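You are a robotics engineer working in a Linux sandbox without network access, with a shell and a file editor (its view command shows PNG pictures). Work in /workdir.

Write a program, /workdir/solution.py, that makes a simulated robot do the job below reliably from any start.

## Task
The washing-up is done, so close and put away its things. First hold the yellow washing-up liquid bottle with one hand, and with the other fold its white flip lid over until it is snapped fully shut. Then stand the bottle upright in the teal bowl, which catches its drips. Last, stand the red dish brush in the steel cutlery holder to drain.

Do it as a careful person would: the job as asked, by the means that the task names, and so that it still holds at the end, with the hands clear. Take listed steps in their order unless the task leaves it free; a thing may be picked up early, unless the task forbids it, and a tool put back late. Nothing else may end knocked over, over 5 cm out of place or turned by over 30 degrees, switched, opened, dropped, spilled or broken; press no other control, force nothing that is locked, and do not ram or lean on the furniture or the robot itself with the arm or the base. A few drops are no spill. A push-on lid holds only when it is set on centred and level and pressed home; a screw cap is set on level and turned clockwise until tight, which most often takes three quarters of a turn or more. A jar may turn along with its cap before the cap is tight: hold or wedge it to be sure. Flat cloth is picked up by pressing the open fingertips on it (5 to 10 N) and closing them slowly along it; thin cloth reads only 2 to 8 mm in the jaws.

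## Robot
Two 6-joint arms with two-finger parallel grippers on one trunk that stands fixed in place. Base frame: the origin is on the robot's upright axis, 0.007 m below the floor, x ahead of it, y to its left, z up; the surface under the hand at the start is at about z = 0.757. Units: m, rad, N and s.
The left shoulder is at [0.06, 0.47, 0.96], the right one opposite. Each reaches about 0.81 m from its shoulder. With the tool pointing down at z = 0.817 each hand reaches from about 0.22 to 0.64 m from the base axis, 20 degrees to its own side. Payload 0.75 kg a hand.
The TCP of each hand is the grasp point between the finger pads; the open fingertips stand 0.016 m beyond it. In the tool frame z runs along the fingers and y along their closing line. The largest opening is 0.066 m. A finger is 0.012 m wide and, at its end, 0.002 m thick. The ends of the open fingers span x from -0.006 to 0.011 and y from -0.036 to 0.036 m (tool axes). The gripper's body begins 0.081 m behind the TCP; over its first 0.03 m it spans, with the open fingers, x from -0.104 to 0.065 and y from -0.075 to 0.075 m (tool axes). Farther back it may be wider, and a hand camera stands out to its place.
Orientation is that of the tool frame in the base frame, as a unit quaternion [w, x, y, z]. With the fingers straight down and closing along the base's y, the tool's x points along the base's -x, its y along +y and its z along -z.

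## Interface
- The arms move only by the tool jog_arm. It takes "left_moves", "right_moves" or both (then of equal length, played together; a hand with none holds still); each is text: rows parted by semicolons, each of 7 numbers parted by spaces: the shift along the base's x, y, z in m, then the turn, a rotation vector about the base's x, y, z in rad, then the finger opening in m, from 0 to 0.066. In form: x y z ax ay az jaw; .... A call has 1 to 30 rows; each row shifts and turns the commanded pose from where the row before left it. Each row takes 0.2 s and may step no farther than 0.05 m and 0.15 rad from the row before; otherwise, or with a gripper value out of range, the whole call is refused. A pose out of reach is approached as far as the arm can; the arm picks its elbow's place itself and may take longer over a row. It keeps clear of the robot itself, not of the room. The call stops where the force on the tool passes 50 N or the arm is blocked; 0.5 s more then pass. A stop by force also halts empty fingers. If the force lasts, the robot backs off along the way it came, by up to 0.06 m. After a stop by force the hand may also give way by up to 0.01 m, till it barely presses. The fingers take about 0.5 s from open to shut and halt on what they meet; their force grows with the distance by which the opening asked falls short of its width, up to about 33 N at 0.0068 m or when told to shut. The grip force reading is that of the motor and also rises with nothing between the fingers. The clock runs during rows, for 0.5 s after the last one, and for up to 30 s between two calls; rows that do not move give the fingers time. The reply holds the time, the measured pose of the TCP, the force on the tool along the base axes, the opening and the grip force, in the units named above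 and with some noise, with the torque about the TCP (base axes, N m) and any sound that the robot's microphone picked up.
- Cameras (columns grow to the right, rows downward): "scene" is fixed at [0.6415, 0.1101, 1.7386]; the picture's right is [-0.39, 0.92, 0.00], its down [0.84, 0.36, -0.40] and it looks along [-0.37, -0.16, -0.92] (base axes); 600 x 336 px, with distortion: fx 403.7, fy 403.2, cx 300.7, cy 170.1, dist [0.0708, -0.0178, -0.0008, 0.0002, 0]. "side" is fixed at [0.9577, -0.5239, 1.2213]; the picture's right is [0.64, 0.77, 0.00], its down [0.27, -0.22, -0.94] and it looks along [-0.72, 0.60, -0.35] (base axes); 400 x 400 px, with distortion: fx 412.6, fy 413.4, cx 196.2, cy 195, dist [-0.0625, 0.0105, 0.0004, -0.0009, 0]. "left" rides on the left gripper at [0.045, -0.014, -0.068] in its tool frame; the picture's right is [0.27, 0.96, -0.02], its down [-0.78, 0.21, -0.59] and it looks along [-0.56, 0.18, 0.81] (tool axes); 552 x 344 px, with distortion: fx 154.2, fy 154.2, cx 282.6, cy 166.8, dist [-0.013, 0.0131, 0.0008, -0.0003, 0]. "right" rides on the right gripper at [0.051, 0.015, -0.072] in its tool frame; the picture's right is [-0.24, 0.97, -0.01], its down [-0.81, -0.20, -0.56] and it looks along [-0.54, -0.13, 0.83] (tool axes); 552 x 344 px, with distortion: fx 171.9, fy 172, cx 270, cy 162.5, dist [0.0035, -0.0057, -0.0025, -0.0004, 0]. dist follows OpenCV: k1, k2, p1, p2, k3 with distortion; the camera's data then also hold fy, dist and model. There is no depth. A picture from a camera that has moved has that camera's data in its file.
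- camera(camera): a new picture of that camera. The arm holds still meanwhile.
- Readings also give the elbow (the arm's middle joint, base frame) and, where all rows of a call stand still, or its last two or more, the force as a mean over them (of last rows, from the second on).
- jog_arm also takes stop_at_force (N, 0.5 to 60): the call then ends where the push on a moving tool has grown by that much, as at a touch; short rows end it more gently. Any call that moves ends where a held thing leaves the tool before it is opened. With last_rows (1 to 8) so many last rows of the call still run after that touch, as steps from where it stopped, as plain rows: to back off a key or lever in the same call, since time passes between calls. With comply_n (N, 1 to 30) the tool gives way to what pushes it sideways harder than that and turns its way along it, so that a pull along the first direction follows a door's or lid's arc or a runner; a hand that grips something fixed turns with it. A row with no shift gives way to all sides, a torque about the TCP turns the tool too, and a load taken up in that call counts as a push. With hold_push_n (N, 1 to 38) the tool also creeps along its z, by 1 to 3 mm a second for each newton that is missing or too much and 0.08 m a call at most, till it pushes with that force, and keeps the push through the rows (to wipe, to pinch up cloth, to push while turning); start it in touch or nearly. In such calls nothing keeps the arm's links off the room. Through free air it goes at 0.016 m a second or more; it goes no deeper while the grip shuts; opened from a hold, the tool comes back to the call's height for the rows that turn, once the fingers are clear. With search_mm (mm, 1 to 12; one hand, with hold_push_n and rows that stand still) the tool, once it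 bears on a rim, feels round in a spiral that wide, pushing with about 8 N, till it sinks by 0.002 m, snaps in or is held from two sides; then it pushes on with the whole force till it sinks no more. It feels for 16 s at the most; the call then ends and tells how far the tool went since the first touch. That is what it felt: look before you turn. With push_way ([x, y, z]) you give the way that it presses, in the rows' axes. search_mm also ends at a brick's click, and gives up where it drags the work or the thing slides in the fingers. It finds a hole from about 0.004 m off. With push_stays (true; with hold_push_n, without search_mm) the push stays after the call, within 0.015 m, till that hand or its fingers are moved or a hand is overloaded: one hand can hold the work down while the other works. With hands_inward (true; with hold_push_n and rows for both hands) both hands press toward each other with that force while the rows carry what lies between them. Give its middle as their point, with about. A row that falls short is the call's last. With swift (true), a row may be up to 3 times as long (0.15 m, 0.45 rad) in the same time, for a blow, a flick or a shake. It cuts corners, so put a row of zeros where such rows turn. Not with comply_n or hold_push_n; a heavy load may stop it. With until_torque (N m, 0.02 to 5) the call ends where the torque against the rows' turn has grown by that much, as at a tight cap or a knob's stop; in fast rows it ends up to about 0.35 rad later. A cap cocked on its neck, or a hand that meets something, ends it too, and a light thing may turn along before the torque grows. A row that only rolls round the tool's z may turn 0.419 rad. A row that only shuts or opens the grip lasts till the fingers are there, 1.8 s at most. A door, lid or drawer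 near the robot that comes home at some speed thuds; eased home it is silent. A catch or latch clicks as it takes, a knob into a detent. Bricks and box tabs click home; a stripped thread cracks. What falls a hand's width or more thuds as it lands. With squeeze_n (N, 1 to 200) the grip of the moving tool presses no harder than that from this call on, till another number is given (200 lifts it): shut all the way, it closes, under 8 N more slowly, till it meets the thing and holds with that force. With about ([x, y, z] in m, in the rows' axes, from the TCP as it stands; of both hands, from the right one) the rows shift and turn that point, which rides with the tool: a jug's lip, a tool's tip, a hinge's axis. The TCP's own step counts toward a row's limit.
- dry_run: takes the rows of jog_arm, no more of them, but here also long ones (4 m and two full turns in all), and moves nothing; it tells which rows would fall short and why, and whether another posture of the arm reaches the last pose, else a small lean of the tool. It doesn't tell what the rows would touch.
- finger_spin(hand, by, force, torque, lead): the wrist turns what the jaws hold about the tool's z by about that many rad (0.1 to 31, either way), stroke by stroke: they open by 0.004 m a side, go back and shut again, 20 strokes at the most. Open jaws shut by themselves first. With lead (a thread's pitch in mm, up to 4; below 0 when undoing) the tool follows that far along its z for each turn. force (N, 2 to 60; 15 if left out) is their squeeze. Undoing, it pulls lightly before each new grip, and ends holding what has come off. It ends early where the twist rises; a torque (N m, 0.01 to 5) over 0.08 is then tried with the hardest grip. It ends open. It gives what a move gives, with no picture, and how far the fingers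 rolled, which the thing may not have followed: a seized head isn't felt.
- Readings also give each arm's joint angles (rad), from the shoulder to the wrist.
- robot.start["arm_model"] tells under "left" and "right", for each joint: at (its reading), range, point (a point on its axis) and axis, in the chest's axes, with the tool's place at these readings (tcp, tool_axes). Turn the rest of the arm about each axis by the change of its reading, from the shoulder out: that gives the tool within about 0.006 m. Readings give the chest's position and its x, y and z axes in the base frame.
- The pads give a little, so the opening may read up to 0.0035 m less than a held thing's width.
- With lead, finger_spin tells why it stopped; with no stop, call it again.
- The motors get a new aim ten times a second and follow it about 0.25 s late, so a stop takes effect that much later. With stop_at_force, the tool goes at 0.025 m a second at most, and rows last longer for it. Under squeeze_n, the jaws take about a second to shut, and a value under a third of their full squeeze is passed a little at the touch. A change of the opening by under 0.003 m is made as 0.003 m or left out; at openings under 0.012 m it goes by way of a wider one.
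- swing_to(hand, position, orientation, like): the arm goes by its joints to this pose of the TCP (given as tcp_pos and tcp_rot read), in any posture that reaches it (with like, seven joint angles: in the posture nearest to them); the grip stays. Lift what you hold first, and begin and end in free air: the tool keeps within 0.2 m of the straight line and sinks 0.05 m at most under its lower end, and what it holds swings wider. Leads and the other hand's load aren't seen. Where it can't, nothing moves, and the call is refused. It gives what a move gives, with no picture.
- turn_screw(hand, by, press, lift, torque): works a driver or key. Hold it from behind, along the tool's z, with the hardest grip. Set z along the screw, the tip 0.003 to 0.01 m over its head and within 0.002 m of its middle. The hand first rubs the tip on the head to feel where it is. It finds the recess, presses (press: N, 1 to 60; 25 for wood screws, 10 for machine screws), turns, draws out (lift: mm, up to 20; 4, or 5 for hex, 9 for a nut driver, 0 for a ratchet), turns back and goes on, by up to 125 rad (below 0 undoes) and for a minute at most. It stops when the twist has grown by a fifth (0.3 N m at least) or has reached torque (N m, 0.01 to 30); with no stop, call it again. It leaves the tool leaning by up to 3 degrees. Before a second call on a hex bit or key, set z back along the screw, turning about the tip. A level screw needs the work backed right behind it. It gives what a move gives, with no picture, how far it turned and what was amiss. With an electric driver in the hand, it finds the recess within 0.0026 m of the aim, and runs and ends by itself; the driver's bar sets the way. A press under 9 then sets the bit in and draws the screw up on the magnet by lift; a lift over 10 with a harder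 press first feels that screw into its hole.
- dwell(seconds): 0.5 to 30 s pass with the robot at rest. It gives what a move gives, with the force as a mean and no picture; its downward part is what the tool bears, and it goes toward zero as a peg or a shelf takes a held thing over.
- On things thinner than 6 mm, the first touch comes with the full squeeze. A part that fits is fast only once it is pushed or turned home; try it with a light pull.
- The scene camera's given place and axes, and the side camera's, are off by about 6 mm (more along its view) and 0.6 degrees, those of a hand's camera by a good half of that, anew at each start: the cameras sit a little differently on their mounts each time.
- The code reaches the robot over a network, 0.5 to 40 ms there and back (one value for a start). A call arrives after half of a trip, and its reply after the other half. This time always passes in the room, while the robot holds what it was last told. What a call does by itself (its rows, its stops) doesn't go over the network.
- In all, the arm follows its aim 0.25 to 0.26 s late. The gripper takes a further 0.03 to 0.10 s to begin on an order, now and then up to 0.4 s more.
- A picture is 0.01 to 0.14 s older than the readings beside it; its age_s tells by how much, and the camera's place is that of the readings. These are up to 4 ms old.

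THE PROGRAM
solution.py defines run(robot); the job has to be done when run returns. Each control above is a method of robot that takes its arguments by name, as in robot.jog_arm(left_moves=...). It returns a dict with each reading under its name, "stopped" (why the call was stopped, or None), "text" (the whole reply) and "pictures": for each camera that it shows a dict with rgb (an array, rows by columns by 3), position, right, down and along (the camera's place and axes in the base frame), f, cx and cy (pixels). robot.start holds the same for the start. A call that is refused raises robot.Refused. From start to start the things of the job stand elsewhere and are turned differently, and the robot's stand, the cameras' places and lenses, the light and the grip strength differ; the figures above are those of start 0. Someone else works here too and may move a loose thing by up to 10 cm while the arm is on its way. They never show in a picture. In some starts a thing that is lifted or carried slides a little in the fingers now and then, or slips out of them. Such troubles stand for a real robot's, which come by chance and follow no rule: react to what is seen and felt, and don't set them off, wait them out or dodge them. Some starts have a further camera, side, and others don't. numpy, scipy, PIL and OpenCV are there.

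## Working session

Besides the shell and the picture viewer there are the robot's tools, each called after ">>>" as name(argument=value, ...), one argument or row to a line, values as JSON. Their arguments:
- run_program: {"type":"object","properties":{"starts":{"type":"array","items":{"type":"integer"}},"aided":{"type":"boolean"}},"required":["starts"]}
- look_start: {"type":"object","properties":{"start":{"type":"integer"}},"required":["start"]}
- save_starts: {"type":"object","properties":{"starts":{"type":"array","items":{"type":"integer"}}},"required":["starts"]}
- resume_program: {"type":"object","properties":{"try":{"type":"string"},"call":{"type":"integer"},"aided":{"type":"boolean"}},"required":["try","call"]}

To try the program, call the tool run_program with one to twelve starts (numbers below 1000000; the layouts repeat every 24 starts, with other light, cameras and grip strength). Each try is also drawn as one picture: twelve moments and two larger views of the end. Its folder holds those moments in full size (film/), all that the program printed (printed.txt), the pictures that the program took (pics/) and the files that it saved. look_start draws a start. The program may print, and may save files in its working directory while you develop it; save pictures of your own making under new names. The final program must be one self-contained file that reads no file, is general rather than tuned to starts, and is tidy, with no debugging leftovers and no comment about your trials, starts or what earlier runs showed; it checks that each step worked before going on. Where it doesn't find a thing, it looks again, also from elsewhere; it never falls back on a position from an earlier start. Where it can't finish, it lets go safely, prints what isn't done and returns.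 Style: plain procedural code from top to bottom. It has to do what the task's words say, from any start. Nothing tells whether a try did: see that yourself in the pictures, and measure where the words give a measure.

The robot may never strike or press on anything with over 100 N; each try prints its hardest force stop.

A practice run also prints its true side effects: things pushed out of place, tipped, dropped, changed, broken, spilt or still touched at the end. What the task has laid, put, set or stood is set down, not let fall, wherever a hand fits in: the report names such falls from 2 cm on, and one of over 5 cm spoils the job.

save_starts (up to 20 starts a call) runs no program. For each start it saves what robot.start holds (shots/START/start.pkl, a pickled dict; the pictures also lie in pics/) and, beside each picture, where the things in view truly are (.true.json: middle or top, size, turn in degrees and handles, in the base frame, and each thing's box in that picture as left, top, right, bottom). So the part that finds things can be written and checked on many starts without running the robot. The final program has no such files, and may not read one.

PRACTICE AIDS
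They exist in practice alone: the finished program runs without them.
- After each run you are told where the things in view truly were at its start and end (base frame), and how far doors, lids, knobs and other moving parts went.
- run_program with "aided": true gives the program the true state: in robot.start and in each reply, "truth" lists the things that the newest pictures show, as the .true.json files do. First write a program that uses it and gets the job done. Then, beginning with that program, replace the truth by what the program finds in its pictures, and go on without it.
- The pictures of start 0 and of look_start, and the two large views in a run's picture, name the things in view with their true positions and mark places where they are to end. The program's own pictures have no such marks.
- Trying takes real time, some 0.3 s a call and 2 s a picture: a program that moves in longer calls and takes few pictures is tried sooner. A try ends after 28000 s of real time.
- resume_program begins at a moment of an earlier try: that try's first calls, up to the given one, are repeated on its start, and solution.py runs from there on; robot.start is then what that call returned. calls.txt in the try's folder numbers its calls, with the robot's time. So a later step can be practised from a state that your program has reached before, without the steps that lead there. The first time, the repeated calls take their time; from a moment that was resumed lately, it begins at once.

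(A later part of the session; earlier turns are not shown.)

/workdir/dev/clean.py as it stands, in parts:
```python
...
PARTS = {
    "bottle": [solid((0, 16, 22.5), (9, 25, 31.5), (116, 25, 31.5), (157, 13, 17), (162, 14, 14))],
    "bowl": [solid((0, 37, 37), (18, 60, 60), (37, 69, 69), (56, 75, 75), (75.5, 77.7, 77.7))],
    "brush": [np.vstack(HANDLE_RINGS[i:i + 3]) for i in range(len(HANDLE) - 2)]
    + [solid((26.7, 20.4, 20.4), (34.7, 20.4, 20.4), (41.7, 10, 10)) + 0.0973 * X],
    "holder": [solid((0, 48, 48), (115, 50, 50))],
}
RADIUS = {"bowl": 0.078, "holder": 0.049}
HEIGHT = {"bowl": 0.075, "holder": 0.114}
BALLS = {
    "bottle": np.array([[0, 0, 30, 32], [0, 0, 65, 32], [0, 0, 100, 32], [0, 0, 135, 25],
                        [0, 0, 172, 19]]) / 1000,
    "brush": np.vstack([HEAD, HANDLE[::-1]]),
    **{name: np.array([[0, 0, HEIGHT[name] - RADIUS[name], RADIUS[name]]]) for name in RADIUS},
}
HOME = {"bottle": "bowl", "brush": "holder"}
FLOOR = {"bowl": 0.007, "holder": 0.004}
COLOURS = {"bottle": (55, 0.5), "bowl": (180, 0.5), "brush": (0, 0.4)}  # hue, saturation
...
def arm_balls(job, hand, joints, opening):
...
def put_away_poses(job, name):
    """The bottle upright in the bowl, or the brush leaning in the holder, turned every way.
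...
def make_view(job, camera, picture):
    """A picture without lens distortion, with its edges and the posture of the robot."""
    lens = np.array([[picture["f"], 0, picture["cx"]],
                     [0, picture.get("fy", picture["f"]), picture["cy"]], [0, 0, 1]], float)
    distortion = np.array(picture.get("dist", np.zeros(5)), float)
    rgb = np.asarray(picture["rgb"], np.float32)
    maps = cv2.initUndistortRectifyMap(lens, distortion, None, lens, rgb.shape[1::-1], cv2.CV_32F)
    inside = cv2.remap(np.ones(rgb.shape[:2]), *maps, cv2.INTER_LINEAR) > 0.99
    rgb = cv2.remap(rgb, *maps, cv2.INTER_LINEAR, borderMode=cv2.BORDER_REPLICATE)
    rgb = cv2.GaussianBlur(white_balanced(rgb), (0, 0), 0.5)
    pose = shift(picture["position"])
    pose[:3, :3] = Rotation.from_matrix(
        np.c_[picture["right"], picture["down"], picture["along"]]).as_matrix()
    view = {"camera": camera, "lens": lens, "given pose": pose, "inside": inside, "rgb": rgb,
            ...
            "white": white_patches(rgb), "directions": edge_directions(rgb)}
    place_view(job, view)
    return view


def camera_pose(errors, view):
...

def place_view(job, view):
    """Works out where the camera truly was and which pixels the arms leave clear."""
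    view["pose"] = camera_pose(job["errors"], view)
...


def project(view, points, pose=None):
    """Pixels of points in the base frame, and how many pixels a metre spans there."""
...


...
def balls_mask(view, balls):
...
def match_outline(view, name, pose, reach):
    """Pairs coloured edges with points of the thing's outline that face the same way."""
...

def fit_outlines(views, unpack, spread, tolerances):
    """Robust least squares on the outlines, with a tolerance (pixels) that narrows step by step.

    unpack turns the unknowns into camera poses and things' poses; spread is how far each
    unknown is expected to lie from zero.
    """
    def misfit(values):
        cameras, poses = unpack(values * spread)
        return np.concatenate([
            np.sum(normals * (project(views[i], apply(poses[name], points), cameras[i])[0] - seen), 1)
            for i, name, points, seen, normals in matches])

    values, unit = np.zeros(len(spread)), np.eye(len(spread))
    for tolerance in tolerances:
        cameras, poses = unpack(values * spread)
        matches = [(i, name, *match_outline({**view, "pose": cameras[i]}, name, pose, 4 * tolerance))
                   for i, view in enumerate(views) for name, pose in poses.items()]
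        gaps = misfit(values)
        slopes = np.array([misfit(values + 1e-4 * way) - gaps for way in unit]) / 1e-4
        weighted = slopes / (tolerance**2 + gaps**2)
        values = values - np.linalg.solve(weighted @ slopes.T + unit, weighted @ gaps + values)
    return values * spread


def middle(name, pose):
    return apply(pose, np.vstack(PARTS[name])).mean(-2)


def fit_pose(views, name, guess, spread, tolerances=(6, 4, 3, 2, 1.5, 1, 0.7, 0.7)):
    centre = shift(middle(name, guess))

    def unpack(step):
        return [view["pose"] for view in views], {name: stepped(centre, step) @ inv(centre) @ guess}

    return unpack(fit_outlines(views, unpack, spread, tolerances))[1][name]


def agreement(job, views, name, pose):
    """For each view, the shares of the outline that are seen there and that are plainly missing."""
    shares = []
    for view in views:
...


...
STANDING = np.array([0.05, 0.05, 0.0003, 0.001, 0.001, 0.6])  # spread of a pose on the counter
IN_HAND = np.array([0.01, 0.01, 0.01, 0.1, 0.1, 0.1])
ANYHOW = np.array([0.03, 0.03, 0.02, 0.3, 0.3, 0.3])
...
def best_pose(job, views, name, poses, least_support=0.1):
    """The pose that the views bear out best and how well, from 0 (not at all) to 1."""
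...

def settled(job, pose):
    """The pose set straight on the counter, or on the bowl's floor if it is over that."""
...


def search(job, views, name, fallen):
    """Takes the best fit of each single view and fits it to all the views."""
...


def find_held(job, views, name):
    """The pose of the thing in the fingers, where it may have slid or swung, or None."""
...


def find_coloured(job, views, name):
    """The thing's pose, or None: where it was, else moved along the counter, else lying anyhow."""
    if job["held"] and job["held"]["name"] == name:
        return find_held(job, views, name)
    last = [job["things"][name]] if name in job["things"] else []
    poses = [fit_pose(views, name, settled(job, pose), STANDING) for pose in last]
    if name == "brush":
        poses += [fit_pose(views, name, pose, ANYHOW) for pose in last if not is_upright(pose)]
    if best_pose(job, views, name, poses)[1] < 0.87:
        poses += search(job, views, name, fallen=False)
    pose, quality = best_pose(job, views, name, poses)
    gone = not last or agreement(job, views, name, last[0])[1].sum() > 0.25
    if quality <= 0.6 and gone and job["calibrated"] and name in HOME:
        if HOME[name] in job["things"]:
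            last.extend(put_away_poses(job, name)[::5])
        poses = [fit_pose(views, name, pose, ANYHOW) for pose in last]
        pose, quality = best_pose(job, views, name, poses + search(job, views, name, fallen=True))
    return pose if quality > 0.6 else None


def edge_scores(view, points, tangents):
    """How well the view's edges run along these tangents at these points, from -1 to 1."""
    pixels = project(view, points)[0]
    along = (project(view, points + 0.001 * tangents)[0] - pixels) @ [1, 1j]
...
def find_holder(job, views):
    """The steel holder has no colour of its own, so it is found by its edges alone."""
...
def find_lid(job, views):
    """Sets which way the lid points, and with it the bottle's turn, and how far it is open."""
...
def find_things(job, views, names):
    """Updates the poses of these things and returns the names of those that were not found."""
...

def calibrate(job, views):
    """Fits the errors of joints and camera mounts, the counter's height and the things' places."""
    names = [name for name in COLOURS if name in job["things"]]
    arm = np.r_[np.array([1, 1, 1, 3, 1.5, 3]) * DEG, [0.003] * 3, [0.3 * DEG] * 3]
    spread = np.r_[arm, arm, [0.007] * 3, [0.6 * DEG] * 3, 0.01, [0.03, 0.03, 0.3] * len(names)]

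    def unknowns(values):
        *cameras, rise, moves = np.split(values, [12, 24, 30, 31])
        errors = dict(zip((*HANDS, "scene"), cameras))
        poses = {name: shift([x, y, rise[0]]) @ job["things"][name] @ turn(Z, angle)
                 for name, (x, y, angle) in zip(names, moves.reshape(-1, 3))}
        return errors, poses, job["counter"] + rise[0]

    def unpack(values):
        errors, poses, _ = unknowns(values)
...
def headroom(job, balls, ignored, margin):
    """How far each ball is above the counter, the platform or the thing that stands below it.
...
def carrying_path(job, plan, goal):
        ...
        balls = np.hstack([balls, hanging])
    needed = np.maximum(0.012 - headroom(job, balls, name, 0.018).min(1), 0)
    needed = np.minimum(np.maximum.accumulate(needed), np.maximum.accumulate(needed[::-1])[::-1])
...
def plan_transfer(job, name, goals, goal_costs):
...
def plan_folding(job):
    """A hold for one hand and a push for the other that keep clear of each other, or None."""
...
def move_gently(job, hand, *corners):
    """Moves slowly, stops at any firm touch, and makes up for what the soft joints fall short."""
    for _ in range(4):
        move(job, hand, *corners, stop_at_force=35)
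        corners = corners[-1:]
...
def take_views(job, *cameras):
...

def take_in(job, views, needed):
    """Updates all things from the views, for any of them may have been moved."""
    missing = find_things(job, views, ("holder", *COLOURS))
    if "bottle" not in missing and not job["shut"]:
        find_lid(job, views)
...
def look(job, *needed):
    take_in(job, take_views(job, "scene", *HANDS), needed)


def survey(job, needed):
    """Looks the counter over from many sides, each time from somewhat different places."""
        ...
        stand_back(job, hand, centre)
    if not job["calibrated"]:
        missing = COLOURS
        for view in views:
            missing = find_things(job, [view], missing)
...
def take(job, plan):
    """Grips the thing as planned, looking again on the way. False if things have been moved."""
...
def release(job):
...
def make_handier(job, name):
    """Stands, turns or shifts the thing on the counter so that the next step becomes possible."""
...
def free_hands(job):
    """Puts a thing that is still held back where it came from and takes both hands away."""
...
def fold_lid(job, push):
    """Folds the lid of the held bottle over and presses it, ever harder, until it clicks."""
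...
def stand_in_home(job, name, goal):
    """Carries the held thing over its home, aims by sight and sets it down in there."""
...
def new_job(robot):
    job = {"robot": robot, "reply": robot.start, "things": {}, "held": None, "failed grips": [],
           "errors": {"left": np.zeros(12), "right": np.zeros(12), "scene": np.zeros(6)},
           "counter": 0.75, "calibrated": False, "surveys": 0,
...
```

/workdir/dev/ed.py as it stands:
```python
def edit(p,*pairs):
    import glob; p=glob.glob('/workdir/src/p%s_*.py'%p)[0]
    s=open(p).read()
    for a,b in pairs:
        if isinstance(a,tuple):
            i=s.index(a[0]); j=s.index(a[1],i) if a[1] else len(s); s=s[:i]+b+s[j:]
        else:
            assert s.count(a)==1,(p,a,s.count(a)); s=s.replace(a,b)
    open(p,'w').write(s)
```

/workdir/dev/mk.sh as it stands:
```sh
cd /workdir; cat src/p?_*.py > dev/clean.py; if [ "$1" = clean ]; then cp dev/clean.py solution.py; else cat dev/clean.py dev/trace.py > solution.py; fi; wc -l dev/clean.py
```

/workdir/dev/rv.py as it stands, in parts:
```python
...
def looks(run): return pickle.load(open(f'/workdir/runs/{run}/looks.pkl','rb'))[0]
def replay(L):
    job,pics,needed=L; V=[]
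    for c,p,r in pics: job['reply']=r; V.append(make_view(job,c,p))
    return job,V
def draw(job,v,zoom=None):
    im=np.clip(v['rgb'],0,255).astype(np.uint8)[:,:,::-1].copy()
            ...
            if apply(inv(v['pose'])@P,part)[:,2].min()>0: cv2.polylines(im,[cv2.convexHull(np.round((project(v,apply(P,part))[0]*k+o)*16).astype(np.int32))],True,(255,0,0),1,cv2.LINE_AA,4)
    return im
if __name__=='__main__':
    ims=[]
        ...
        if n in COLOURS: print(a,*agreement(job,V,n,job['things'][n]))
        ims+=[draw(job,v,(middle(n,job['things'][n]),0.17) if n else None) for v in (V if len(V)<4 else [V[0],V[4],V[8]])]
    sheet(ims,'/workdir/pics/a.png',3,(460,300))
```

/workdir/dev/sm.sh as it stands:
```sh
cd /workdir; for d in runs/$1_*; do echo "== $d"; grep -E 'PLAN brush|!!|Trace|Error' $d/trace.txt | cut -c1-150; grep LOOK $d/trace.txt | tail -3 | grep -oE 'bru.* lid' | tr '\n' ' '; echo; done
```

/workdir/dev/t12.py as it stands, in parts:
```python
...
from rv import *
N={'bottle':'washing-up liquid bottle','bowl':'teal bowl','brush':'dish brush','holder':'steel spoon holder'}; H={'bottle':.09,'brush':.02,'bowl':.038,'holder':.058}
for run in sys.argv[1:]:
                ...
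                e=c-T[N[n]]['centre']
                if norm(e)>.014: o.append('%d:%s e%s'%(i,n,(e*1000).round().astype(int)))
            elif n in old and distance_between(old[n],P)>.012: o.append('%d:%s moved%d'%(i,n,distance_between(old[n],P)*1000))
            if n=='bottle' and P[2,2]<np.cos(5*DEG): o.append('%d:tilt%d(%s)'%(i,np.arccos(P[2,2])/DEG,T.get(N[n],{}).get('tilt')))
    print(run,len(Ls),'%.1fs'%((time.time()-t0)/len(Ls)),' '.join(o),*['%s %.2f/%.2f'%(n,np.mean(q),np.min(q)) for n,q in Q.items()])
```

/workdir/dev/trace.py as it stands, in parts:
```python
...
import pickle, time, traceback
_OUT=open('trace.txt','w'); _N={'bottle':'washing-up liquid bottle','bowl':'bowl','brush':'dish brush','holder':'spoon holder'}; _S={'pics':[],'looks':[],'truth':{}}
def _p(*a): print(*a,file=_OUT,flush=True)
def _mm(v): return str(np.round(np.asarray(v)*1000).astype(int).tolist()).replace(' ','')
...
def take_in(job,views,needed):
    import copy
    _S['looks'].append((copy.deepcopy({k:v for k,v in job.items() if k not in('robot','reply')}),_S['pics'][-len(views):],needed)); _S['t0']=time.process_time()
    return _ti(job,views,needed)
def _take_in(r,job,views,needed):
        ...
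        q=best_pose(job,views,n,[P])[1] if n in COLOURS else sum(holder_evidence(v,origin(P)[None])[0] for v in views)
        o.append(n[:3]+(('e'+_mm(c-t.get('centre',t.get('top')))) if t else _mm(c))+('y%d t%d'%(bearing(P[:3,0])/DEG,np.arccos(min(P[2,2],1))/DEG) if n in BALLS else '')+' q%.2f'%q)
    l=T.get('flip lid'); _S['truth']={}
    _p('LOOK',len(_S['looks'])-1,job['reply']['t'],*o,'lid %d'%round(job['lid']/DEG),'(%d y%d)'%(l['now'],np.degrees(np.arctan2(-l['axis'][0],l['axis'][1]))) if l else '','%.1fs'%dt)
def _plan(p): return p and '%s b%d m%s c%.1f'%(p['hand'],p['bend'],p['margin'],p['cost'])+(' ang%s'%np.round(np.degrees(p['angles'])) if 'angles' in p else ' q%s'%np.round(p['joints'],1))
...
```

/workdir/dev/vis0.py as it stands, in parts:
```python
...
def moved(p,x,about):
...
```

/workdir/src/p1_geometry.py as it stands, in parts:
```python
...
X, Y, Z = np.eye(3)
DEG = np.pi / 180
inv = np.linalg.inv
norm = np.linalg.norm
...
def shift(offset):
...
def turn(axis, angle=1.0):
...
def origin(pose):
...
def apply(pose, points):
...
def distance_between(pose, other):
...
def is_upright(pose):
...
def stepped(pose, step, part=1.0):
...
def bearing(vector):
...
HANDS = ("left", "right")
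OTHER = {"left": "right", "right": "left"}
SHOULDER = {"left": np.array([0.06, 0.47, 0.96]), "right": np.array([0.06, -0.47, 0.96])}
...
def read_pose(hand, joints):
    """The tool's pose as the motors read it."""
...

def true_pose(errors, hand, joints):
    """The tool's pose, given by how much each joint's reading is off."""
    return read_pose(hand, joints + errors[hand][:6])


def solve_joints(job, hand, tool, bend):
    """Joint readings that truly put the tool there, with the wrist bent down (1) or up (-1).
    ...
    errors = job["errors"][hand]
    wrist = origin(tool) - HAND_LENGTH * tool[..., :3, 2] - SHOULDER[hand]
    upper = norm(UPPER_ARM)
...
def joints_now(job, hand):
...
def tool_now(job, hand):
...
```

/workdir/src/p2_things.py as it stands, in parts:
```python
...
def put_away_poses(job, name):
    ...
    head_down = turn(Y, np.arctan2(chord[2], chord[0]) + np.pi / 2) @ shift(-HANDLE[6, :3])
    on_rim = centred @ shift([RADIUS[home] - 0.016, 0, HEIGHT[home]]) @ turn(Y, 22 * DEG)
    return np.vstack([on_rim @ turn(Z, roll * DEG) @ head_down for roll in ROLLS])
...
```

```bash
cd /workdir/dev; python - <<'EOF'
from ed import edit
edit(1,
(('def true_pose','def solve_joints'),'''def true_pose(errors, hand, joints):
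    """The tool's pose, given the errors of the six joints' readings and of the shoulder's place."""
    return shift(errors[hand][6:9]) @ read_pose(hand, joints + errors[hand][:6])


'''),
('tool[..., :3, 2] - SHOULDER[hand]','tool[..., :3, 2] - SHOULDER[hand] - errors[6:9]'),
('''OTHER = {''','''CAMERAS = ("scene", *HANDS)
OTHER = {'''))
edit(3,
('''    place_view(job, view)
    return view''','''    place_view(job, view, job["errors"])
    return view'''),
(('def place_view','def project'),'''def place_view(job, view, errors):
    """Works out where the camera truly was and which pixels the arms leave clear."""
    view["pose"] = camera_pose(errors, view)
    arms = [arm_balls({**job, "errors": errors}, hand, view["joints"][hand], view["opening"][hand])
            for hand in HANDS]
    view["clear"] = view["inside"] & ~balls_mask(view, np.vstack(arms))


'''),
(('def fit_outlines','def agreement'),'''def fit_outlines(views, unpack, spread, tolerances):
    """Robust least squares on the outlines, with a tolerance (pixels) that narrows step by step.

    unpack turns the unknowns into camera poses and things' poses; spread is how far each
    unknown is expected to lie from zero.
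    """
    def misfit(values):
        cameras, poses = unpack(values @ scales)
        return np.concatenate([
            normals * (project(views[i], apply(poses[name], points), cameras[i])[0] - seen)
            for i, name, points, seen, normals in matches]).sum(1)

    scales = np.diag(spread)[spread > 0]
    values, unit = np.zeros(len(scales)), np.eye(len(scales))
    for tolerance in tolerances:
        cameras, poses = unpack(values @ scales)
        placed = [{**view, "pose": camera} for view, camera in zip(views, cameras)]
        matches = [(i, name, *match_outline(view, name, pose, 4 * tolerance))
                   for i, view in enumerate(placed) for name, pose in poses.items()]
        gaps = misfit(values)
        slopes = np.array([misfit(values + 1e-4 * way) - gaps for way in unit]) / 1e-4
        weighted = slopes / (tolerance**2 + gaps**2)
        values = values - np.linalg.solve(weighted @ slopes.T + unit, weighted @ gaps + values)
    return values @ scales


def middle(name, pose):
    return origin(pose @ MIDDLE[name])


def nudged(name, pose, step):
    """The thing's pose after a step that turns it about its middle."""
    return stepped(pose @ MIDDLE[name], step) @ inv(MIDDLE[name])


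def fit_pose(views, name, guess, spread, tolerances=(6, 4, 3, 2, 1.5, 1, 0.7, 0.7)):
    def unpack(step):
        return [view["pose"] for view in views], {name: nudged(name, guess, step)}

    return nudged(name, guess, fit_outlines(views, unpack, spread, tolerances))


'''),
(('def settled','def search'),'''def is_held(job, name):
    return job["held"] is not None and job["held"]["name"] == name


def expected(job, name):
    """Where the thing should be if nothing has happened to it, and the spread of that pose."""
    things = job["things"]
    if is_held(job, name):
        return tool_now(job, job["held"]["hand"]) @ inv(job["held"]["grip"]), LOOSE
    if not is_upright(things[name]):
        return things[name], LOOSE
    place = np.r_[origin(things[name])[:2], job["counter"]]
    if name == "bottle" and "bowl" in things and norm(place - origin(things["bowl"])) < 0.05:
        place += FLOOR["bowl"] * Z
    return shift(place) @ turn(Z, bearing(things[name][:3, 0])), STANDING


'''),
(('def find_held','def edge_scores'),'''def find_coloured(job, views, name):
    """The thing's pose, or None: as expected, else swung in the fingers or moved, else fallen."""
    last = [job["things"][name]] if name in job["things"] else []
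    poses = [fit_pose(views, name, *expected(job, name))] if last else []
    pose, quality = best_pose(job, views, name, poses)
    if quality > 0.87:
        return pose
    if is_held(job, name):
        tools = tool_now(job, job["held"]["hand"]) @ turn(Y, np.arange(-70, 71, 20) * DEG)
        poses += [fit_pose(views, name, tool @ inv(job["held"]["grip"]), LOOSE) for tool in tools]
    else:
        poses += search(job, views, name, fallen=False)
    pose, quality = best_pose(job, views, name, poses)
    gone = not last or agreement(job, views, name, last[0])[1].sum() > 0.25
    if quality <= 0.6 and gone and name in HOME and job["calibrated"] and not is_held(job, name):
        if HOME[name] in job["things"]:
            last.extend(put_away_poses(job, name)[::5])
        poses = [fit_pose(views, name, pose, ANYHOW) for pose in last]
        pose, quality = best_pose(job, views, name, poses + search(job, views, name, fallen=True))
    return pose if quality > 0.6 else None


'''),
('IN_HAND = np.array([0.01, 0.01, 0.01, 0.1, 0.1, 0.1])','LOOSE = np.array([0.01, 0.01, 0.01, 0.1, 0.1, 0.2])'),
(('def calibrate',None),'''# Spreads of the errors: six joints, the shoulder's place, the camera's place and its turn.
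ARM_ERRORS = np.r_[np.array([1, 1, 1, 3, 1.5, 3]) * DEG, [0.005] * 3, [0.003] * 3, [0.3 * DEG] * 3]
SCENE_ERRORS = np.r_[np.zeros(9), [0.007] * 3, [0.6 * DEG] * 3]
PLAY = np.r_[[0.3 * DEG] * 6, np.zeros(9)]  # the part that changes from posture to posture


def align(job, views):
    """Makes the views agree on the things by fitting the play of the arm in each of them.

    Until the robot is calibrated, its lasting errors and the counter's height are fitted too.
    """
    things = {name: expected(job, name) for name in COLOURS if name in job["things"]}
    spread = np.concatenate([
        np.r_[0.01, SCENE_ERRORS, ARM_ERRORS, ARM_ERRORS] * (not job["calibrated"]),
        *(PLAY * (view["camera"] in HANDS) for view in views),
        *(freedom for _, freedom in things.values())])

    def unknowns(values):
        (rise,), changes, steps = np.split(values, [1, -6 * len(things)])
        changes, plays = np.split(changes.reshape(-1, len(PLAY)), [len(CAMERAS)])
        lasting = {name: job["lasting errors"][name] + row for name, row in zip(CAMERAS, changes)}
        errors = [{**lasting, view["camera"]: lasting[view["camera"]] + play}
                  for view, play in zip(views, plays)]
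        poses = {name: shift(rise * Z) @ nudged(name, things[name][0], step)
                 for name, step in zip(things, steps.reshape(-1, 6))}
        return rise, lasting, errors, poses

    def unpack(values):
        _, _, errors, poses = unknowns(values)
        return list(map(camera_pose, errors, views)), poses

    tolerances = np.geomspace(6, 0.7, 7) if job["calibrated"] else np.geomspace(10, 0.7, 11)
    rise, lasting, errors, poses = unknowns(fit_outlines(views, unpack, spread, tolerances))
    if not job["calibrated"]:
        job["lasting errors"], job["things"], job["counter"] = lasting, poses, job["counter"] + rise
    job["errors"] = {camera: errors[i][camera] for i, camera in enumerate(CAMERAS)}
    for view, view_errors in zip(views, errors):
        place_view(job, view, view_errors)


'''))
edit(2,('''RADIUS = {"bowl"''','''MIDDLE = {name: shift(np.vstack(parts).mean(0)) for name, parts in PARTS.items()}
RADIUS = {"bowl"'''))
edit(4,('headroom(job, balls, name, 0.018)','headroom(job, balls, name, 0.028)'))
edit(5,('stop_at_force=35','stop_at_force=50'),
('Moves slowly, stops at any firm touch, and makes up','Moves slowly, so that a touch stays light, and makes up'),
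('''    missing = find_things(job, views, ("holder", *COLOURS))
''','''    align(job, views)
    missing = find_things(job, views, ("holder", "bowl", "bottle", "brush"))
'''),
('take_in(job, take_views(job, "scene", *HANDS), needed)','take_in(job, take_views(job, *CAMERAS), needed)'),
('take_views(job, "scene", *HANDS)','take_views(job, *CAMERAS)'),
(('    if not job["calibrated"]:','    take_in(job, views, needed)\n'),'''    if not job["calibrated"]:
        calibrate(job, views)
'''),
('def survey(','''def calibrate(job, views):
    job["things"], missing = {}, COLOURS
    for view in views:
        missing = find_things(job, [view], missing)
    if len(missing) > 1:
        raise RuntimeError("too few things are to be seen")
    align(job, views)
    if any(best_pose(job, views, name, [pose])[1] < 0.75 for name, pose in job["things"].items()):
        job["errors"] = job["lasting errors"] = NO_ERRORS
        raise RuntimeError("the pictures do not agree with each other")
    job["calibrated"] = True


def survey('''))
edit(3,('''PLAY = np.r_''','''NO_ERRORS = dict.fromkeys(CAMERAS, 0 * ARM_ERRORS)
PLAY = np.r_'''))
edit(6,('''"errors": {"left": np.zeros(12), "right": np.zeros(12), "scene": np.zeros(6)},''','''"errors": NO_ERRORS, "lasting errors": NO_ERRORS,'''))
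s=open('trace.py').read()
s=s.replace("_S['pics'][-len(views):],needed))","_S['pics'][-len(views):],needed,dict(_S['truth'])))").replace("if n in BALLS else","if n in HOME else")
s=s.replace("'%.1fs'%dt)","'%.1fs'%dt,'play',*[_mm(origin(tool_now(job,h))-origin(true_pose(job['lasting errors'],h,joints_now(job,h)))) for h in HANDS])")
open('trace.py','w').write(s)
s=open('rv.py').read()
s=s.replace("    job,pics,needed=L; V=[]\n","""    job,pics=L[:2]; V=[]
    if 'lasting errors' not in job: job['errors']=job['lasting errors']={c:np.r_[e[:-6],np.zeros(15-len(e)),e[-6:]] for c,e in job['errors'].items()}
""")
open('rv.py','w').write(s)
EOF
sh mk.sh; cat > t17.py <<'EOF'
# sequential replay with recalibration
import time
from rv import *
N={'bottle':'washing-up liquid bottle','bowl':'teal bowl','brush':'dish brush','holder':'steel spoon holder'}; H={'bottle':.09,'brush':.02,'bowl':.038,'holder':.058}
mm=lambda v:str((v*1000).round().astype(int).tolist()).replace(' ','')
for run in sys.argv[1:]:
    Ls=looks(run); o=[]; Q={n:[] for n in COLOURS}; E=[]
    for i,L in enumerate(Ls):
        j=L[0]; t0=time.time()
        if i==0:
            j.update({'errors':NO_ERRORS,'lasting errors':NO_ERRORS,'calibrated':False,'counter':.75}); job,V=replay(L); calibrate(job,V); o.append('cal%.0fs'%(time.time()-t0))
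        else:
            th=dict(job['things'])
            if job['held']: th[job['held']['name']]=j['things'][job['held']['name']]
            for n in HOME:
                if distance_between(j['things'][n],prev[n])>.03: th[n]=j['things'][n]
            prev=dict(j['things']); j.update({k:job[k] for k in('errors','lasting errors','counter')},things=th); job,V=replay(L)
        if i==0: prev=dict(Ls[1][0]['things'])
        try: take_in(job,V,L[2])
        except RuntimeError as e: o.append('%d:%s'%(i,e))
        T=L[3] if len(L)>3 else {t['name']:t for t in job['reply'].get('truth') or []}
        for n in N:
            P=job['things'][n]; c=apply(P,H[n]*Z[None])[0]
            if n in Q and n in L[2]: Q[n].append(best_pose(job,V,n,[P])[1])
            if N[n] in T:
                e=c-T[N[n]]['centre']; E.append(norm(e))
                if norm(e)>.011: o.append('%d:%s e%s'%(i,n,mm(e)))
        if is_held(job,'bottle') and job['shut'] and 'flip lid' in T and N['bottle'] in T:
            a=np.subtract(T['flip lid']['centre'],T[N['bottle']]['centre']); o.append('%d:tilt%s/true%s'%(i,mm(job['things']['bottle'][:2,2]/DEG/1000),mm(a[:2]/norm(a)/DEG/1000)))
        for h in HANDS:
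            p=origin(tool_now(job,h))-origin(true_pose(job['lasting errors'],h,joints_now(job,h)))
            if norm(p)>.009: o.append('%d:play %s%s'%(i,h[0],mm(p)))
    print(run,*o,'err%.1f'%(np.mean(E)*1000),*['%s %.2f/%.2f'%(n,np.mean(q),np.min(q)) for n,q in Q.items() if q],flush=True)
EOF
(python t17.py 011_start11 011_start17 011_start3 > /tmp/a &  python t17.py 010_start0 010_start16 010_start7 > /tmp/b; wait); cat /tmp/a /tmp/b
```

```text
1237 dev/clean.py
011_start11 cal7s 8:tilt[4,3]/true[4,2] 13:tilt[4,1]/true[3,0] 14:bottle e[8,12,-2] 14:tilt[3,-15]/true[2,-6] err4.1 bottle 0.92/0.82 bowl 0.95/0.90 brush 0.94/0.83
011_start17 cal6s 8:tilt[0,-3]/true[-1,-1] 9:tilt[9,-5]/true[2,0] err3.0 bottle 0.89/0.67 bowl 0.94/0.91 brush 0.92/0.85
011_start3 cal6s 4:holder e[23,62,-1] 8:tilt[1,-1]/true[-1,-1] 9:bottle e[11,15,-7] 9:tilt[7,14]/true[-1,-1] 17:brush e[7,-2,-9] err5.8 bottle 0.92/0.76 bowl 0.92/0.87 brush 0.93/0.83
010_start0 cal7s 11:tilt[0,-1]/true[-1,-2] 12:tilt[8,6]/true[0,-1] err1.3 bottle 0.94/0.84 bowl 0.96/0.94 brush 0.95/0.85
010_start16 cal6s 8:tilt[0,4]/true[1,-1] 9:bottle e[4,12,-4] 9:brush e[34,116,95] 9:tilt[5,2]/true[0,0] err7.5 bottle 0.91/0.82 bowl 0.96/0.93 brush 0.94/0.85
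010_start7 cal6s 8:tilt[0,0]/true[-1,0] 9:tilt[-2,-1]/true[0,1] 18:brush e[11,2,2] err5.4 bottle 0.89/0.82 bowl 0.94/0.92 brush 0.89/0.74
```

```bash
cd /workdir/dev; python - <<'EOF'
s=open('rv.py').read()
s=s.replace("    return im\n","""    if name in COLOURS:
        for u in match_outline(v,name,job['things'][name],2.8)[1]: cv2.circle(im,tuple((u*k+o).round().astype(int).tolist()),1,(0,0,255) if name!='brush' else (0,255,0),-1)
    return im
""").replace("zoom=None):","zoom=None,name=None):").replace("if n else None) for","if n else None,n) for")
open('rv.py','w').write(s)
EOF
python rv.py 011_start3:9:bottle 010_start0:12:bottle 011_start3:4:
```

```text
011_start3:9:bottle [0.31 0.4  0.41] [0.   0.02 0.  ]
010_start0:12:bottle [0.28 0.23 0.26] [0.02 0.13 0.01]
```

View /workdir/pics/a.png

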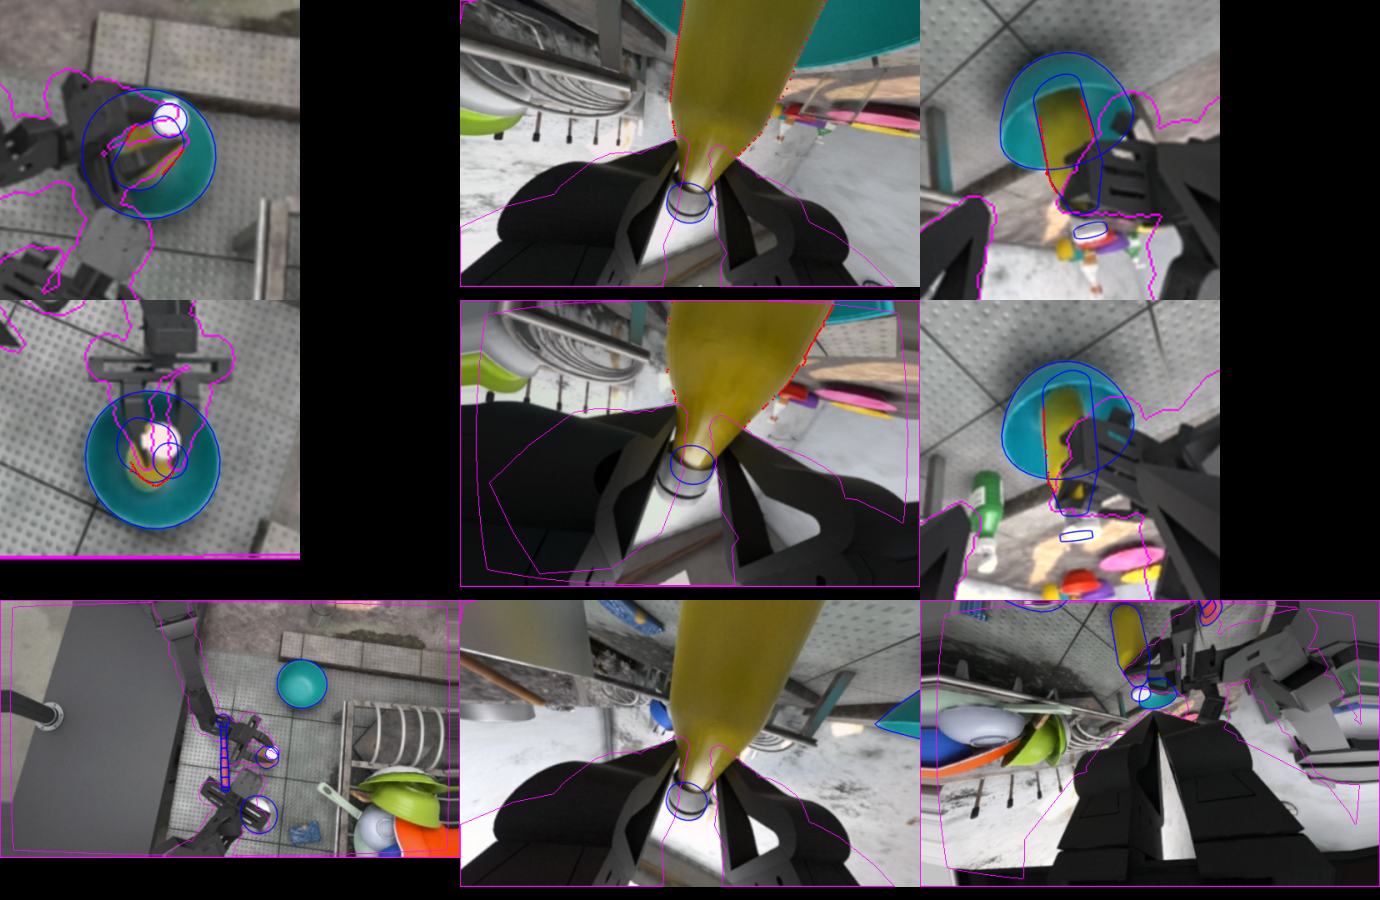

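```bash
cd /workdir/dev; python - <<'EOF'
from ed import edit
edit(3,
(('def find_coloured','def edge_scores'),'''def find_coloured(job, views, name, needed):
    """The thing's pose, or None: as expected, else moved, else swung in the fingers or fallen."""
    last = [expected(job, name)] if name in job["things"] else []
    poses = [fit_pose(views, name, *guess) for guess in last]
    if best_pose(job, views, name, poses)[1] < 0.87 and not is_held(job, name):
        poses += search(job, views, name, fallen=False)
    if best_pose(job, views, name, poses)[1] < 0.62 and needed and name in HOME:
        if is_held(job, name):
            tools = tool_now(job, job["held"]["hand"]) @ turn(Y, np.arange(-90, 91, 12) * DEG)
            poses += [fit_pose(views, name, pose, LOOSE) for pose in tools @ inv(job["held"]["grip"])]
        else:
            at_home = put_away_poses(job, name)[::5] if HOME[name] in job["things"] else []
            poses += [fit_pose(views, name, pose, ANYHOW) for pose in (*poses[:1], *at_home)]
            poses += search(job, views, name, fallen=True)
    pose, quality = best_pose(job, views, name, poses)
    return pose if quality > 0.55 else None


'''),
('[0.3, 0, 0, -0.5]','[0.45, 0, 0, -0.5]'),('marks.max() > 0.2','marks.max() > 0.35'),
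(('def find_things','# Spreads of the errors'),'''def find_things(job, views, names, needed=()):
    """Updates the poses of these things and notes which of them were not found."""
    job["unseen"] = []
    for name in names:
        if name == "holder":
            pose = find_holder(job, views)
        else:
            pose = find_coloured(job, views, name, name in needed)
        if pose is None:
            job["unseen"].append(name)
        else:
            job["things"][name] = pose


'''))
edit(2,('HOME = {','THINGS = ("holder", "bowl", "bottle", "brush")\nHOME = {'))
edit(5,
(('def take_in','def survey'),'''def take_in(job, views, needed):
    """Updates all things from the views, for any of them may have been moved."""
    align(job, views)
    find_things(job, views, THINGS, needed)
    if "bottle" not in job["unseen"] and not job["shut"]:
        find_lid(job, views)
    held = job["held"]
    if held and held["name"] not in job["unseen"]:
        held["grip"] = inv(job["things"][held["name"]]) @ tool_now(job, held["hand"])


def require(job, *names):
    for name in names:
        if name in job["unseen"]:
            raise RuntimeError(f"the {name} is not to be seen")


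def look(job, *needed):
    take_in(job, take_views(job, *CAMERAS), needed)
    require(job, *needed)


def calibrate(job, views):
    job["things"], job["unseen"] = {}, list(COLOURS)
    for view in views:
        find_things(job, [view], job["unseen"])
    if len(job["things"]) < 2:
        raise RuntimeError("too few things are to be seen")
    align(job, views)
    if any(best_pose(job, views, name, [pose])[1] < 0.75 for name, pose in job["things"].items()):
        job["errors"] = job["lasting errors"] = NO_ERRORS
        raise RuntimeError("the pictures do not agree with each other")
    job["calibrated"] = True


'''),
('def survey(job, needed):','def survey(job):'),
('''        calibrate(job, views)
    take_in(job, views, needed)
''','''        calibrate(job, views)
    return views
'''))
edit(6,
(('def shut_lid','def stand_in_home'),'''def shut_lid(job):
    """Holds the bottle and folds its lid, or else moves the bottle to where that can be done."""
    require(job, "bottle")
    plans = plan_folding(job) if is_upright(job["things"]["bottle"]) else None
    if not plans:
        make_handier(job, "bottle")
    elif take(job, plans[0]):
        looked_shut = job["lid"] < 15 * DEG
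        fold_lid(job, plans[1])
        job["shut"] = job["lid"] < 15 * DEG and (job["clicked"] or looked_shut)
        release(job)


'''),
(('def put_away(','def new_job'),'''def put_away(job, name):
    """Stands the thing in its home, or else moves it to where it can be gripped for that."""
    require(job, name, HOME[name])
    plan = plan_transfer(job, name, put_away_poses(job, name), 0)
    if not plan:
        make_handier(job, name)
    elif take(job, plan):
        stand_in_home(job, name, plan["goal"])


def open_steps(job):
    """The steps, in their order, that the latest look does not show to be done."""
    return [step for step in STEPS if not (job["shut"] if step == "lid" else is_put_away(job, step))]


'''),
('''def is_put_away(job, name):
''','''STEPS = {"lid": "shut the lid", "bottle": "stand the bottle in the bowl",
         "brush": "stand the brush in the holder"}


def is_put_away(job, name):
    if name in job["unseen"] or HOME[name] in job["unseen"]:
        return False
'''),
('"things": {}, "held"','"things": {}, "unseen": THINGS, "held"'),
(('def run(',None),'''def run(robot):
    job = new_job(robot)
    unsure = True
    for _ in range(16):
        try:
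            if unsure:
                free_hands(job)
            take_in(job, survey(job) if unsure else take_views(job, *CAMERAS), THINGS)
            unsure = False
            steps = open_steps(job)
            if not steps:
                print("Done:", "; ".join(STEPS.values()))
                return
            if steps[0] == "lid":
                shut_lid(job)
            else:
                put_away(job, steps[0])
        except (RuntimeError, robot.Refused) as trouble:
            print("Trouble:", trouble)
            unsure = True
    with suppress(RuntimeError, robot.Refused):
        free_hands(job)
    print("Not done:", "; ".join(STEPS[step] for step in open_steps(job)) or "the last check")
'''))
EOF
sed -i 's/^ROLLS = .*/ROLLS = (0,)/' ../src/p2_things.py; sed -i 's/turn(Y, 22 \* DEG)/turn(Y, 17 * DEG)/' ../src/p2_things.py; sh mk.sh; (python t7.py 0 > /tmp/a &  python t7.py 1 > /tmp/b; wait); cat /tmp/a /tmp/b | sort -n | sed -E 's/^([0-9]+) [^|]*\|[^|]*/\1/; s/up-0.2//' | tr '\n' ';'
```

```text
1244 dev/clean.py
0| r 84/75>-36/4 x-19  2s;1| r* 131/68>-14/4 x-23  1s;2| l* -134/68>-33/4 x-18  2s;3| r 102/75>-24/4 x-48  2s;4| r -127/68>-21/4 x-55  1s;5| r 80/89>-11/-10 x-47  2s;6| r 85/89>-60/-10 x-47  1s;7| r 96/90>-48/-10 x-53  2s;8| l -138/68>2/4 x-49  1s;9| r 38/75>-11/4 x-19  2s;10| shift | l -134/68>-45/4 x-49  2s;11| shift | r* 135/68>-33/4 x-49  4s;12| r 87/90>-24/-10 x-53  2s;13| r* 99/75>-24/4 x-18  2s;14| r 93/90>-36/-10 x-47  2s;15| r* 51/75>-48/4 x-18  2s;16| r 89/75>-24/4 x-48  1s;17| shift | r* 30/68>-45/4 x-18  3s;18| r 85/89>-48/-10 x-47  1s;19| r 101/90>-48/-10 x-47  2s;20| r 84/90>-36/-10 x-53  2s;21| r -120/68>-21/4 x-55  2s;22| r* 95/90>-48/-10 x-47  2s;23| r 174/74>-27/-10 x-47  2s;
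```

>>> run_program(
  starts=[4,5,8,19],
  aided=true,
)

```text
start 4: the program ran to its end; ended at 231 s after 167 calls; force stops 0; side effects: none; picture: runs/012_start4/film.png
truly, at the start (base frame, m): washing-up liquid bottle middle [0.476, -0.044, 0.833], turned -68.0 degrees; flip lid middle [0.488, -0.075, 0.933], turned to 145.4 degrees (shut 0.0, open 150.0); bowl top [0.378, 0.218, 0.75], turned -44.0 degrees; dish brush middle [0.275, -0.101, 0.763], turned -83.0 degrees; spoon holder top [0.405, -0.181, 0.747], turned -170.0 degrees; steel spoon holder middle [0.405, -0.181, 0.801], turned -170.0 degrees; soap dispenser pump middle [0.589, -0.334, 0.901], slid to -0.0 (shut 0.0, open 0.013); teal bowl middle [0.378, 0.218, 0.78], turned -44.0 degrees; soap dispenser middle [0.598, -0.33, 0.812], turned 26.0 degrees; big wash pot middle [0.4, -0.488, 0.806], turned -140.0 degrees; steel wok turner middle [0.494, -0.511, 0.844], turned 165.0 degrees; blue scouring sponge middle [0.614, -0.17, 0.753]
truly, at the end (base frame, m): washing-up liquid bottle middle [0.381, 0.213, 0.84]; flip lid middle [0.38, 0.214, 0.935], turned to 0.0 degrees (shut 0.0, open 150.0); bowl top [0.378, 0.218, 0.75], turned -44.0 degrees; dish brush middle [0.377, -0.163, 0.855], turned -34.0 degrees; spoon holder top [0.404, -0.181, 0.747], turned -169.0 degrees; teal bowl middle [0.378, 0.218, 0.78], turned -44.0 degrees; steel spoon holder middle [0.404, -0.181, 0.801], turned -169.0 degrees; big wash pot middle [0.4, -0.488, 0.806], turned -140.0 degrees; steel wok turner middle [0.494, -0.511, 0.844], turned 165.0 degrees; soap dispenser pump middle [0.589, -0.334, 0.901], slid to -0.0 (shut 0.0, open 0.013)
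truly, parts that move: flip lid turns from 0 (shut) to 150 (open) degrees: 145.4 at the start, 0 to 145.4 on the way, 0 at the end; soap dispenser pump slides from 0 (shut) to 13 (open) mm: -0 at the start, -0 to -0 on the way, -0 at the end; blue tap lever turns from 0 (shut) to 90 (open) degrees: 0 at the start, 0 to 0 on the way, 0 at the end
Done: shut the lid; stand the bottle in the bowl; stand the brush in the holder

start 5: the program ran to its end; ended at 249 s after 188 calls; force stops 2, the hardest at 50 N; side effects: dish soap was dropped, not set down; washing-up liquid bottle was let fall 7 cm into its place; picture: runs/012_start5/film.png
truly, at the start (base frame, m): washing-up liquid bottle middle [0.436, -0.006, 0.842], turned 153.0 degrees; flip lid middle [0.406, 0.009, 0.941], turned to 150.0 degrees (shut 0.0, open 150.0); bowl top [0.389, 0.165, 0.759], turned -149.0 degrees; dish brush middle [0.317, -0.169, 0.772], turned 80.0 degrees; spoon holder top [0.551, -0.167, 0.756], turned -10.0 degrees; teal bowl middle [0.389, 0.165, 0.79], turned -149.0 degrees; steel spoon holder middle [0.551, -0.167, 0.81], turned -10.0 degrees; steel wok turner middle [0.575, -0.373, 0.853], turned -144.0 degrees; big wash pot middle [0.497, -0.43, 0.815], turned -90.0 degrees
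truly, at the end (base frame, m): washing-up liquid bottle middle [0.394, 0.149, 0.849]; flip lid middle [0.395, 0.149, 0.945], turned to 0.0 degrees (shut 0.0, open 150.0); bowl top [0.389, 0.164, 0.759], turned -149.0 degrees; dish brush middle [0.517, -0.161, 0.87], turned -11.0 degrees; spoon holder top [0.551, -0.167, 0.756], turned -10.0 degrees; teal bowl middle [0.389, 0.164, 0.79], turned -149.0 degrees; big wash pot middle [0.497, -0.43, 0.815], turned -90.0 degrees; steel wok turner middle [0.575, -0.373, 0.853], turned -144.0 degrees; steel spoon holder middle [0.551, -0.167, 0.81], turned -10.0 degrees
truly, parts that move: flip lid turns from 0 (shut) to 150 (open) degrees: 150 at the start, -0 to 150 on the way, 0 at the end; blue tap lever turns from 0 (shut) to 90 (open) degrees: 0 at the start, 0 to 0 on the way, 0 at the end
Trouble: the arm stopped: stopped in row 8 (right hand): the force on the tool passed its limit at 50 N (the readings are from after the stop); the commanded pose is now the measured one
Done: shut the lid; stand the bottle in the bowl; stand the brush in the holder

start 8: the program ran to its end; ended at 231 s after 163 calls; force stops 0; side effects: none; picture: runs/012_start8/film.png
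truly, at the start (base frame, m): washing-up liquid bottle middle [0.414, 0.101, 0.845], turned -62.0 degrees; flip lid middle [0.43, 0.073, 0.946], turned to 140.5 degrees (shut 0.0, open 150.0); bowl top [0.337, 0.316, 0.762], turned -79.0 degrees; dish brush middle [0.247, 0.044, 0.774], turned -94.0 degrees; spoon holder top [0.464, 0.003, 0.759], turned 4.0 degrees; steel spoon holder middle [0.464, 0.003, 0.812], turned 4.0 degrees; teal bowl middle [0.337, 0.316, 0.792], turned -79.0 degrees
truly, at the end (base frame, m): washing-up liquid bottle middle [0.337, 0.319, 0.852]; flip lid middle [0.336, 0.319, 0.947], turned to 0.0 degrees (shut 0.0, open 150.0); dish brush middle [0.44, 0.026, 0.867], turned -58.0 degrees; teal bowl middle [0.337, 0.317, 0.792], turned -79.0 degrees; big wash pot middle [0.407, -0.483, 0.818], turned -124.0 degrees; steel wok turner middle [0.504, -0.479, 0.855], turned -179.0 degrees
truly, parts that move: flip lid turns from 0 (shut) to 150 (open) degrees: 140.5 at the start, 0 to 140.5 on the way, 0 at the end; blue tap lever turns from 0 (shut) to 90 (open) degrees: 0 at the start, 0 to 0 on the way, 0 at the end
Done: shut the lid; stand the bottle in the bowl; stand the brush in the holder

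start 19: the program ran to its end; ended at 265 s after 189 calls; force stops 0; side effects: none; picture: runs/012_start19/film.png
truly, at the start (base frame, m): washing-up liquid bottle middle [0.505, 0.019, 0.839], turned 6.0 degrees; flip lid middle [0.539, 0.022, 0.938], turned to 150.0 degrees (shut 0.0, open 150.0); bowl top [0.348, 0.178, 0.756], turned -129.0 degrees; dish brush middle [0.314, -0.181, 0.769], turned 101.0 degrees; spoon holder top [0.462, -0.178, 0.753], turned -171.0 degrees; teal bowl middle [0.348, 0.178, 0.787], turned -129.0 degrees; steel spoon holder middle [0.462, -0.178, 0.807], turned -171.0 degrees
truly, at the end (base frame, m): washing-up liquid bottle middle [0.346, 0.18, 0.846]; flip lid middle [0.347, 0.179, 0.942], turned to 0.0 degrees (shut 0.0, open 150.0); bowl top [0.348, 0.178, 0.756], turned -129.0 degrees; dish brush middle [0.438, -0.155, 0.861], turned -42.0 degrees; spoon holder top [0.462, -0.177, 0.753], turned -171.0 degrees; teal bowl middle [0.348, 0.178, 0.787], turned -129.0 degrees; steel spoon holder middle [0.462, -0.177, 0.807], turned -171.0 degrees; big wash pot middle [0.48, -0.509, 0.812], turned -96.0 degrees; steel wok turner middle [0.564, -0.461, 0.85], turned -151.0 degrees
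truly, parts that move: flip lid turns from 0 (shut) to 150 (open) degrees: 150 at the start, 0 to 150 on the way, 0 at the end; blue tap lever turns from 0 (shut) to 90 (open) degrees: 0 at the start, 0 to 0 on the way, 0 at the end
Done: shut the lid; stand the bottle in the bowl; stand the brush in the holder
```

```bash
sh /workdir/dev/sm.sh 012
```

```text
== runs/012_start19
PLAN brush right b1 m0.02 c1.3 q[ 0.7  0.4  2.1 -0.   0.7 -1. ] [458,-171,880]y-48
brue[2,5,4]y-59 t100 q0.99 hole[2,1,1] q0.70 lid brue[3,7,5]y-44 t99 q0.99 hole[2,1,1] q0.45 lid brue[-1,1,6]y-42 t101 q1.00 hole[0,1,1] q0.87 lid 
== runs/012_start4
PLAN brush right b1 m0.02 c4.3 q[ 1.1  0.9  1.1  0.1  1.4 -0.6] [397,-178,874]y-36
brue[-1,-1,3]y-40 t102 q0.96 hole[-5,-1,2] q0.87 lid brue[-2,-1,6]y-41 t101 q1.00 hole[-4,0,2] q0.78 lid brue[-5,1,18]y-39 t118 q0.86 hole[-2,0,2] q1.34 lid 
== runs/012_start5
  !! command the arm stopped: stopped in row 8 (right hand): the force on the tool passed its limit at 50 N (the readings are from after the stop); th
  !! command the arm stopped: stopped in row 6 (right hand): the force on the tool passed its limit at 50 N (the readings are from after the stop); th
PLAN brush right b1 m0.02 c1.3 q[ 0.8  0.4  2.1 -0.   0.7 -0.6] [542,-162,881]y-11
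brue[-4,4,-1]y-12 t99 q0.94 hole[-6,4,0] q0.67 lid brue[-5,3,-3]y-11 t100 q0.99 hole[-6,4,0] q0.45 lid brue[-2,4,5]y-12 t111 q0.99 hole[-4,4,0] q0.83 lid 
== runs/012_start8
PLAN brush left b1 m0.02 c6.4 q[-0.8  0.6  1.8 -1.   0.9  1.4] [458,6,883]y-48
brue[0,0,1]y-60 t98 q0.97 hole[-2,-1,-2] q1.05 lid brue[0,0,-1]y-54 t101 q0.99 hole[-2,1,-2] q1.10 lid brue[-5,-2,0]y-59 t103 q1.00 hol[462,2,757] q1.62 lid 
```

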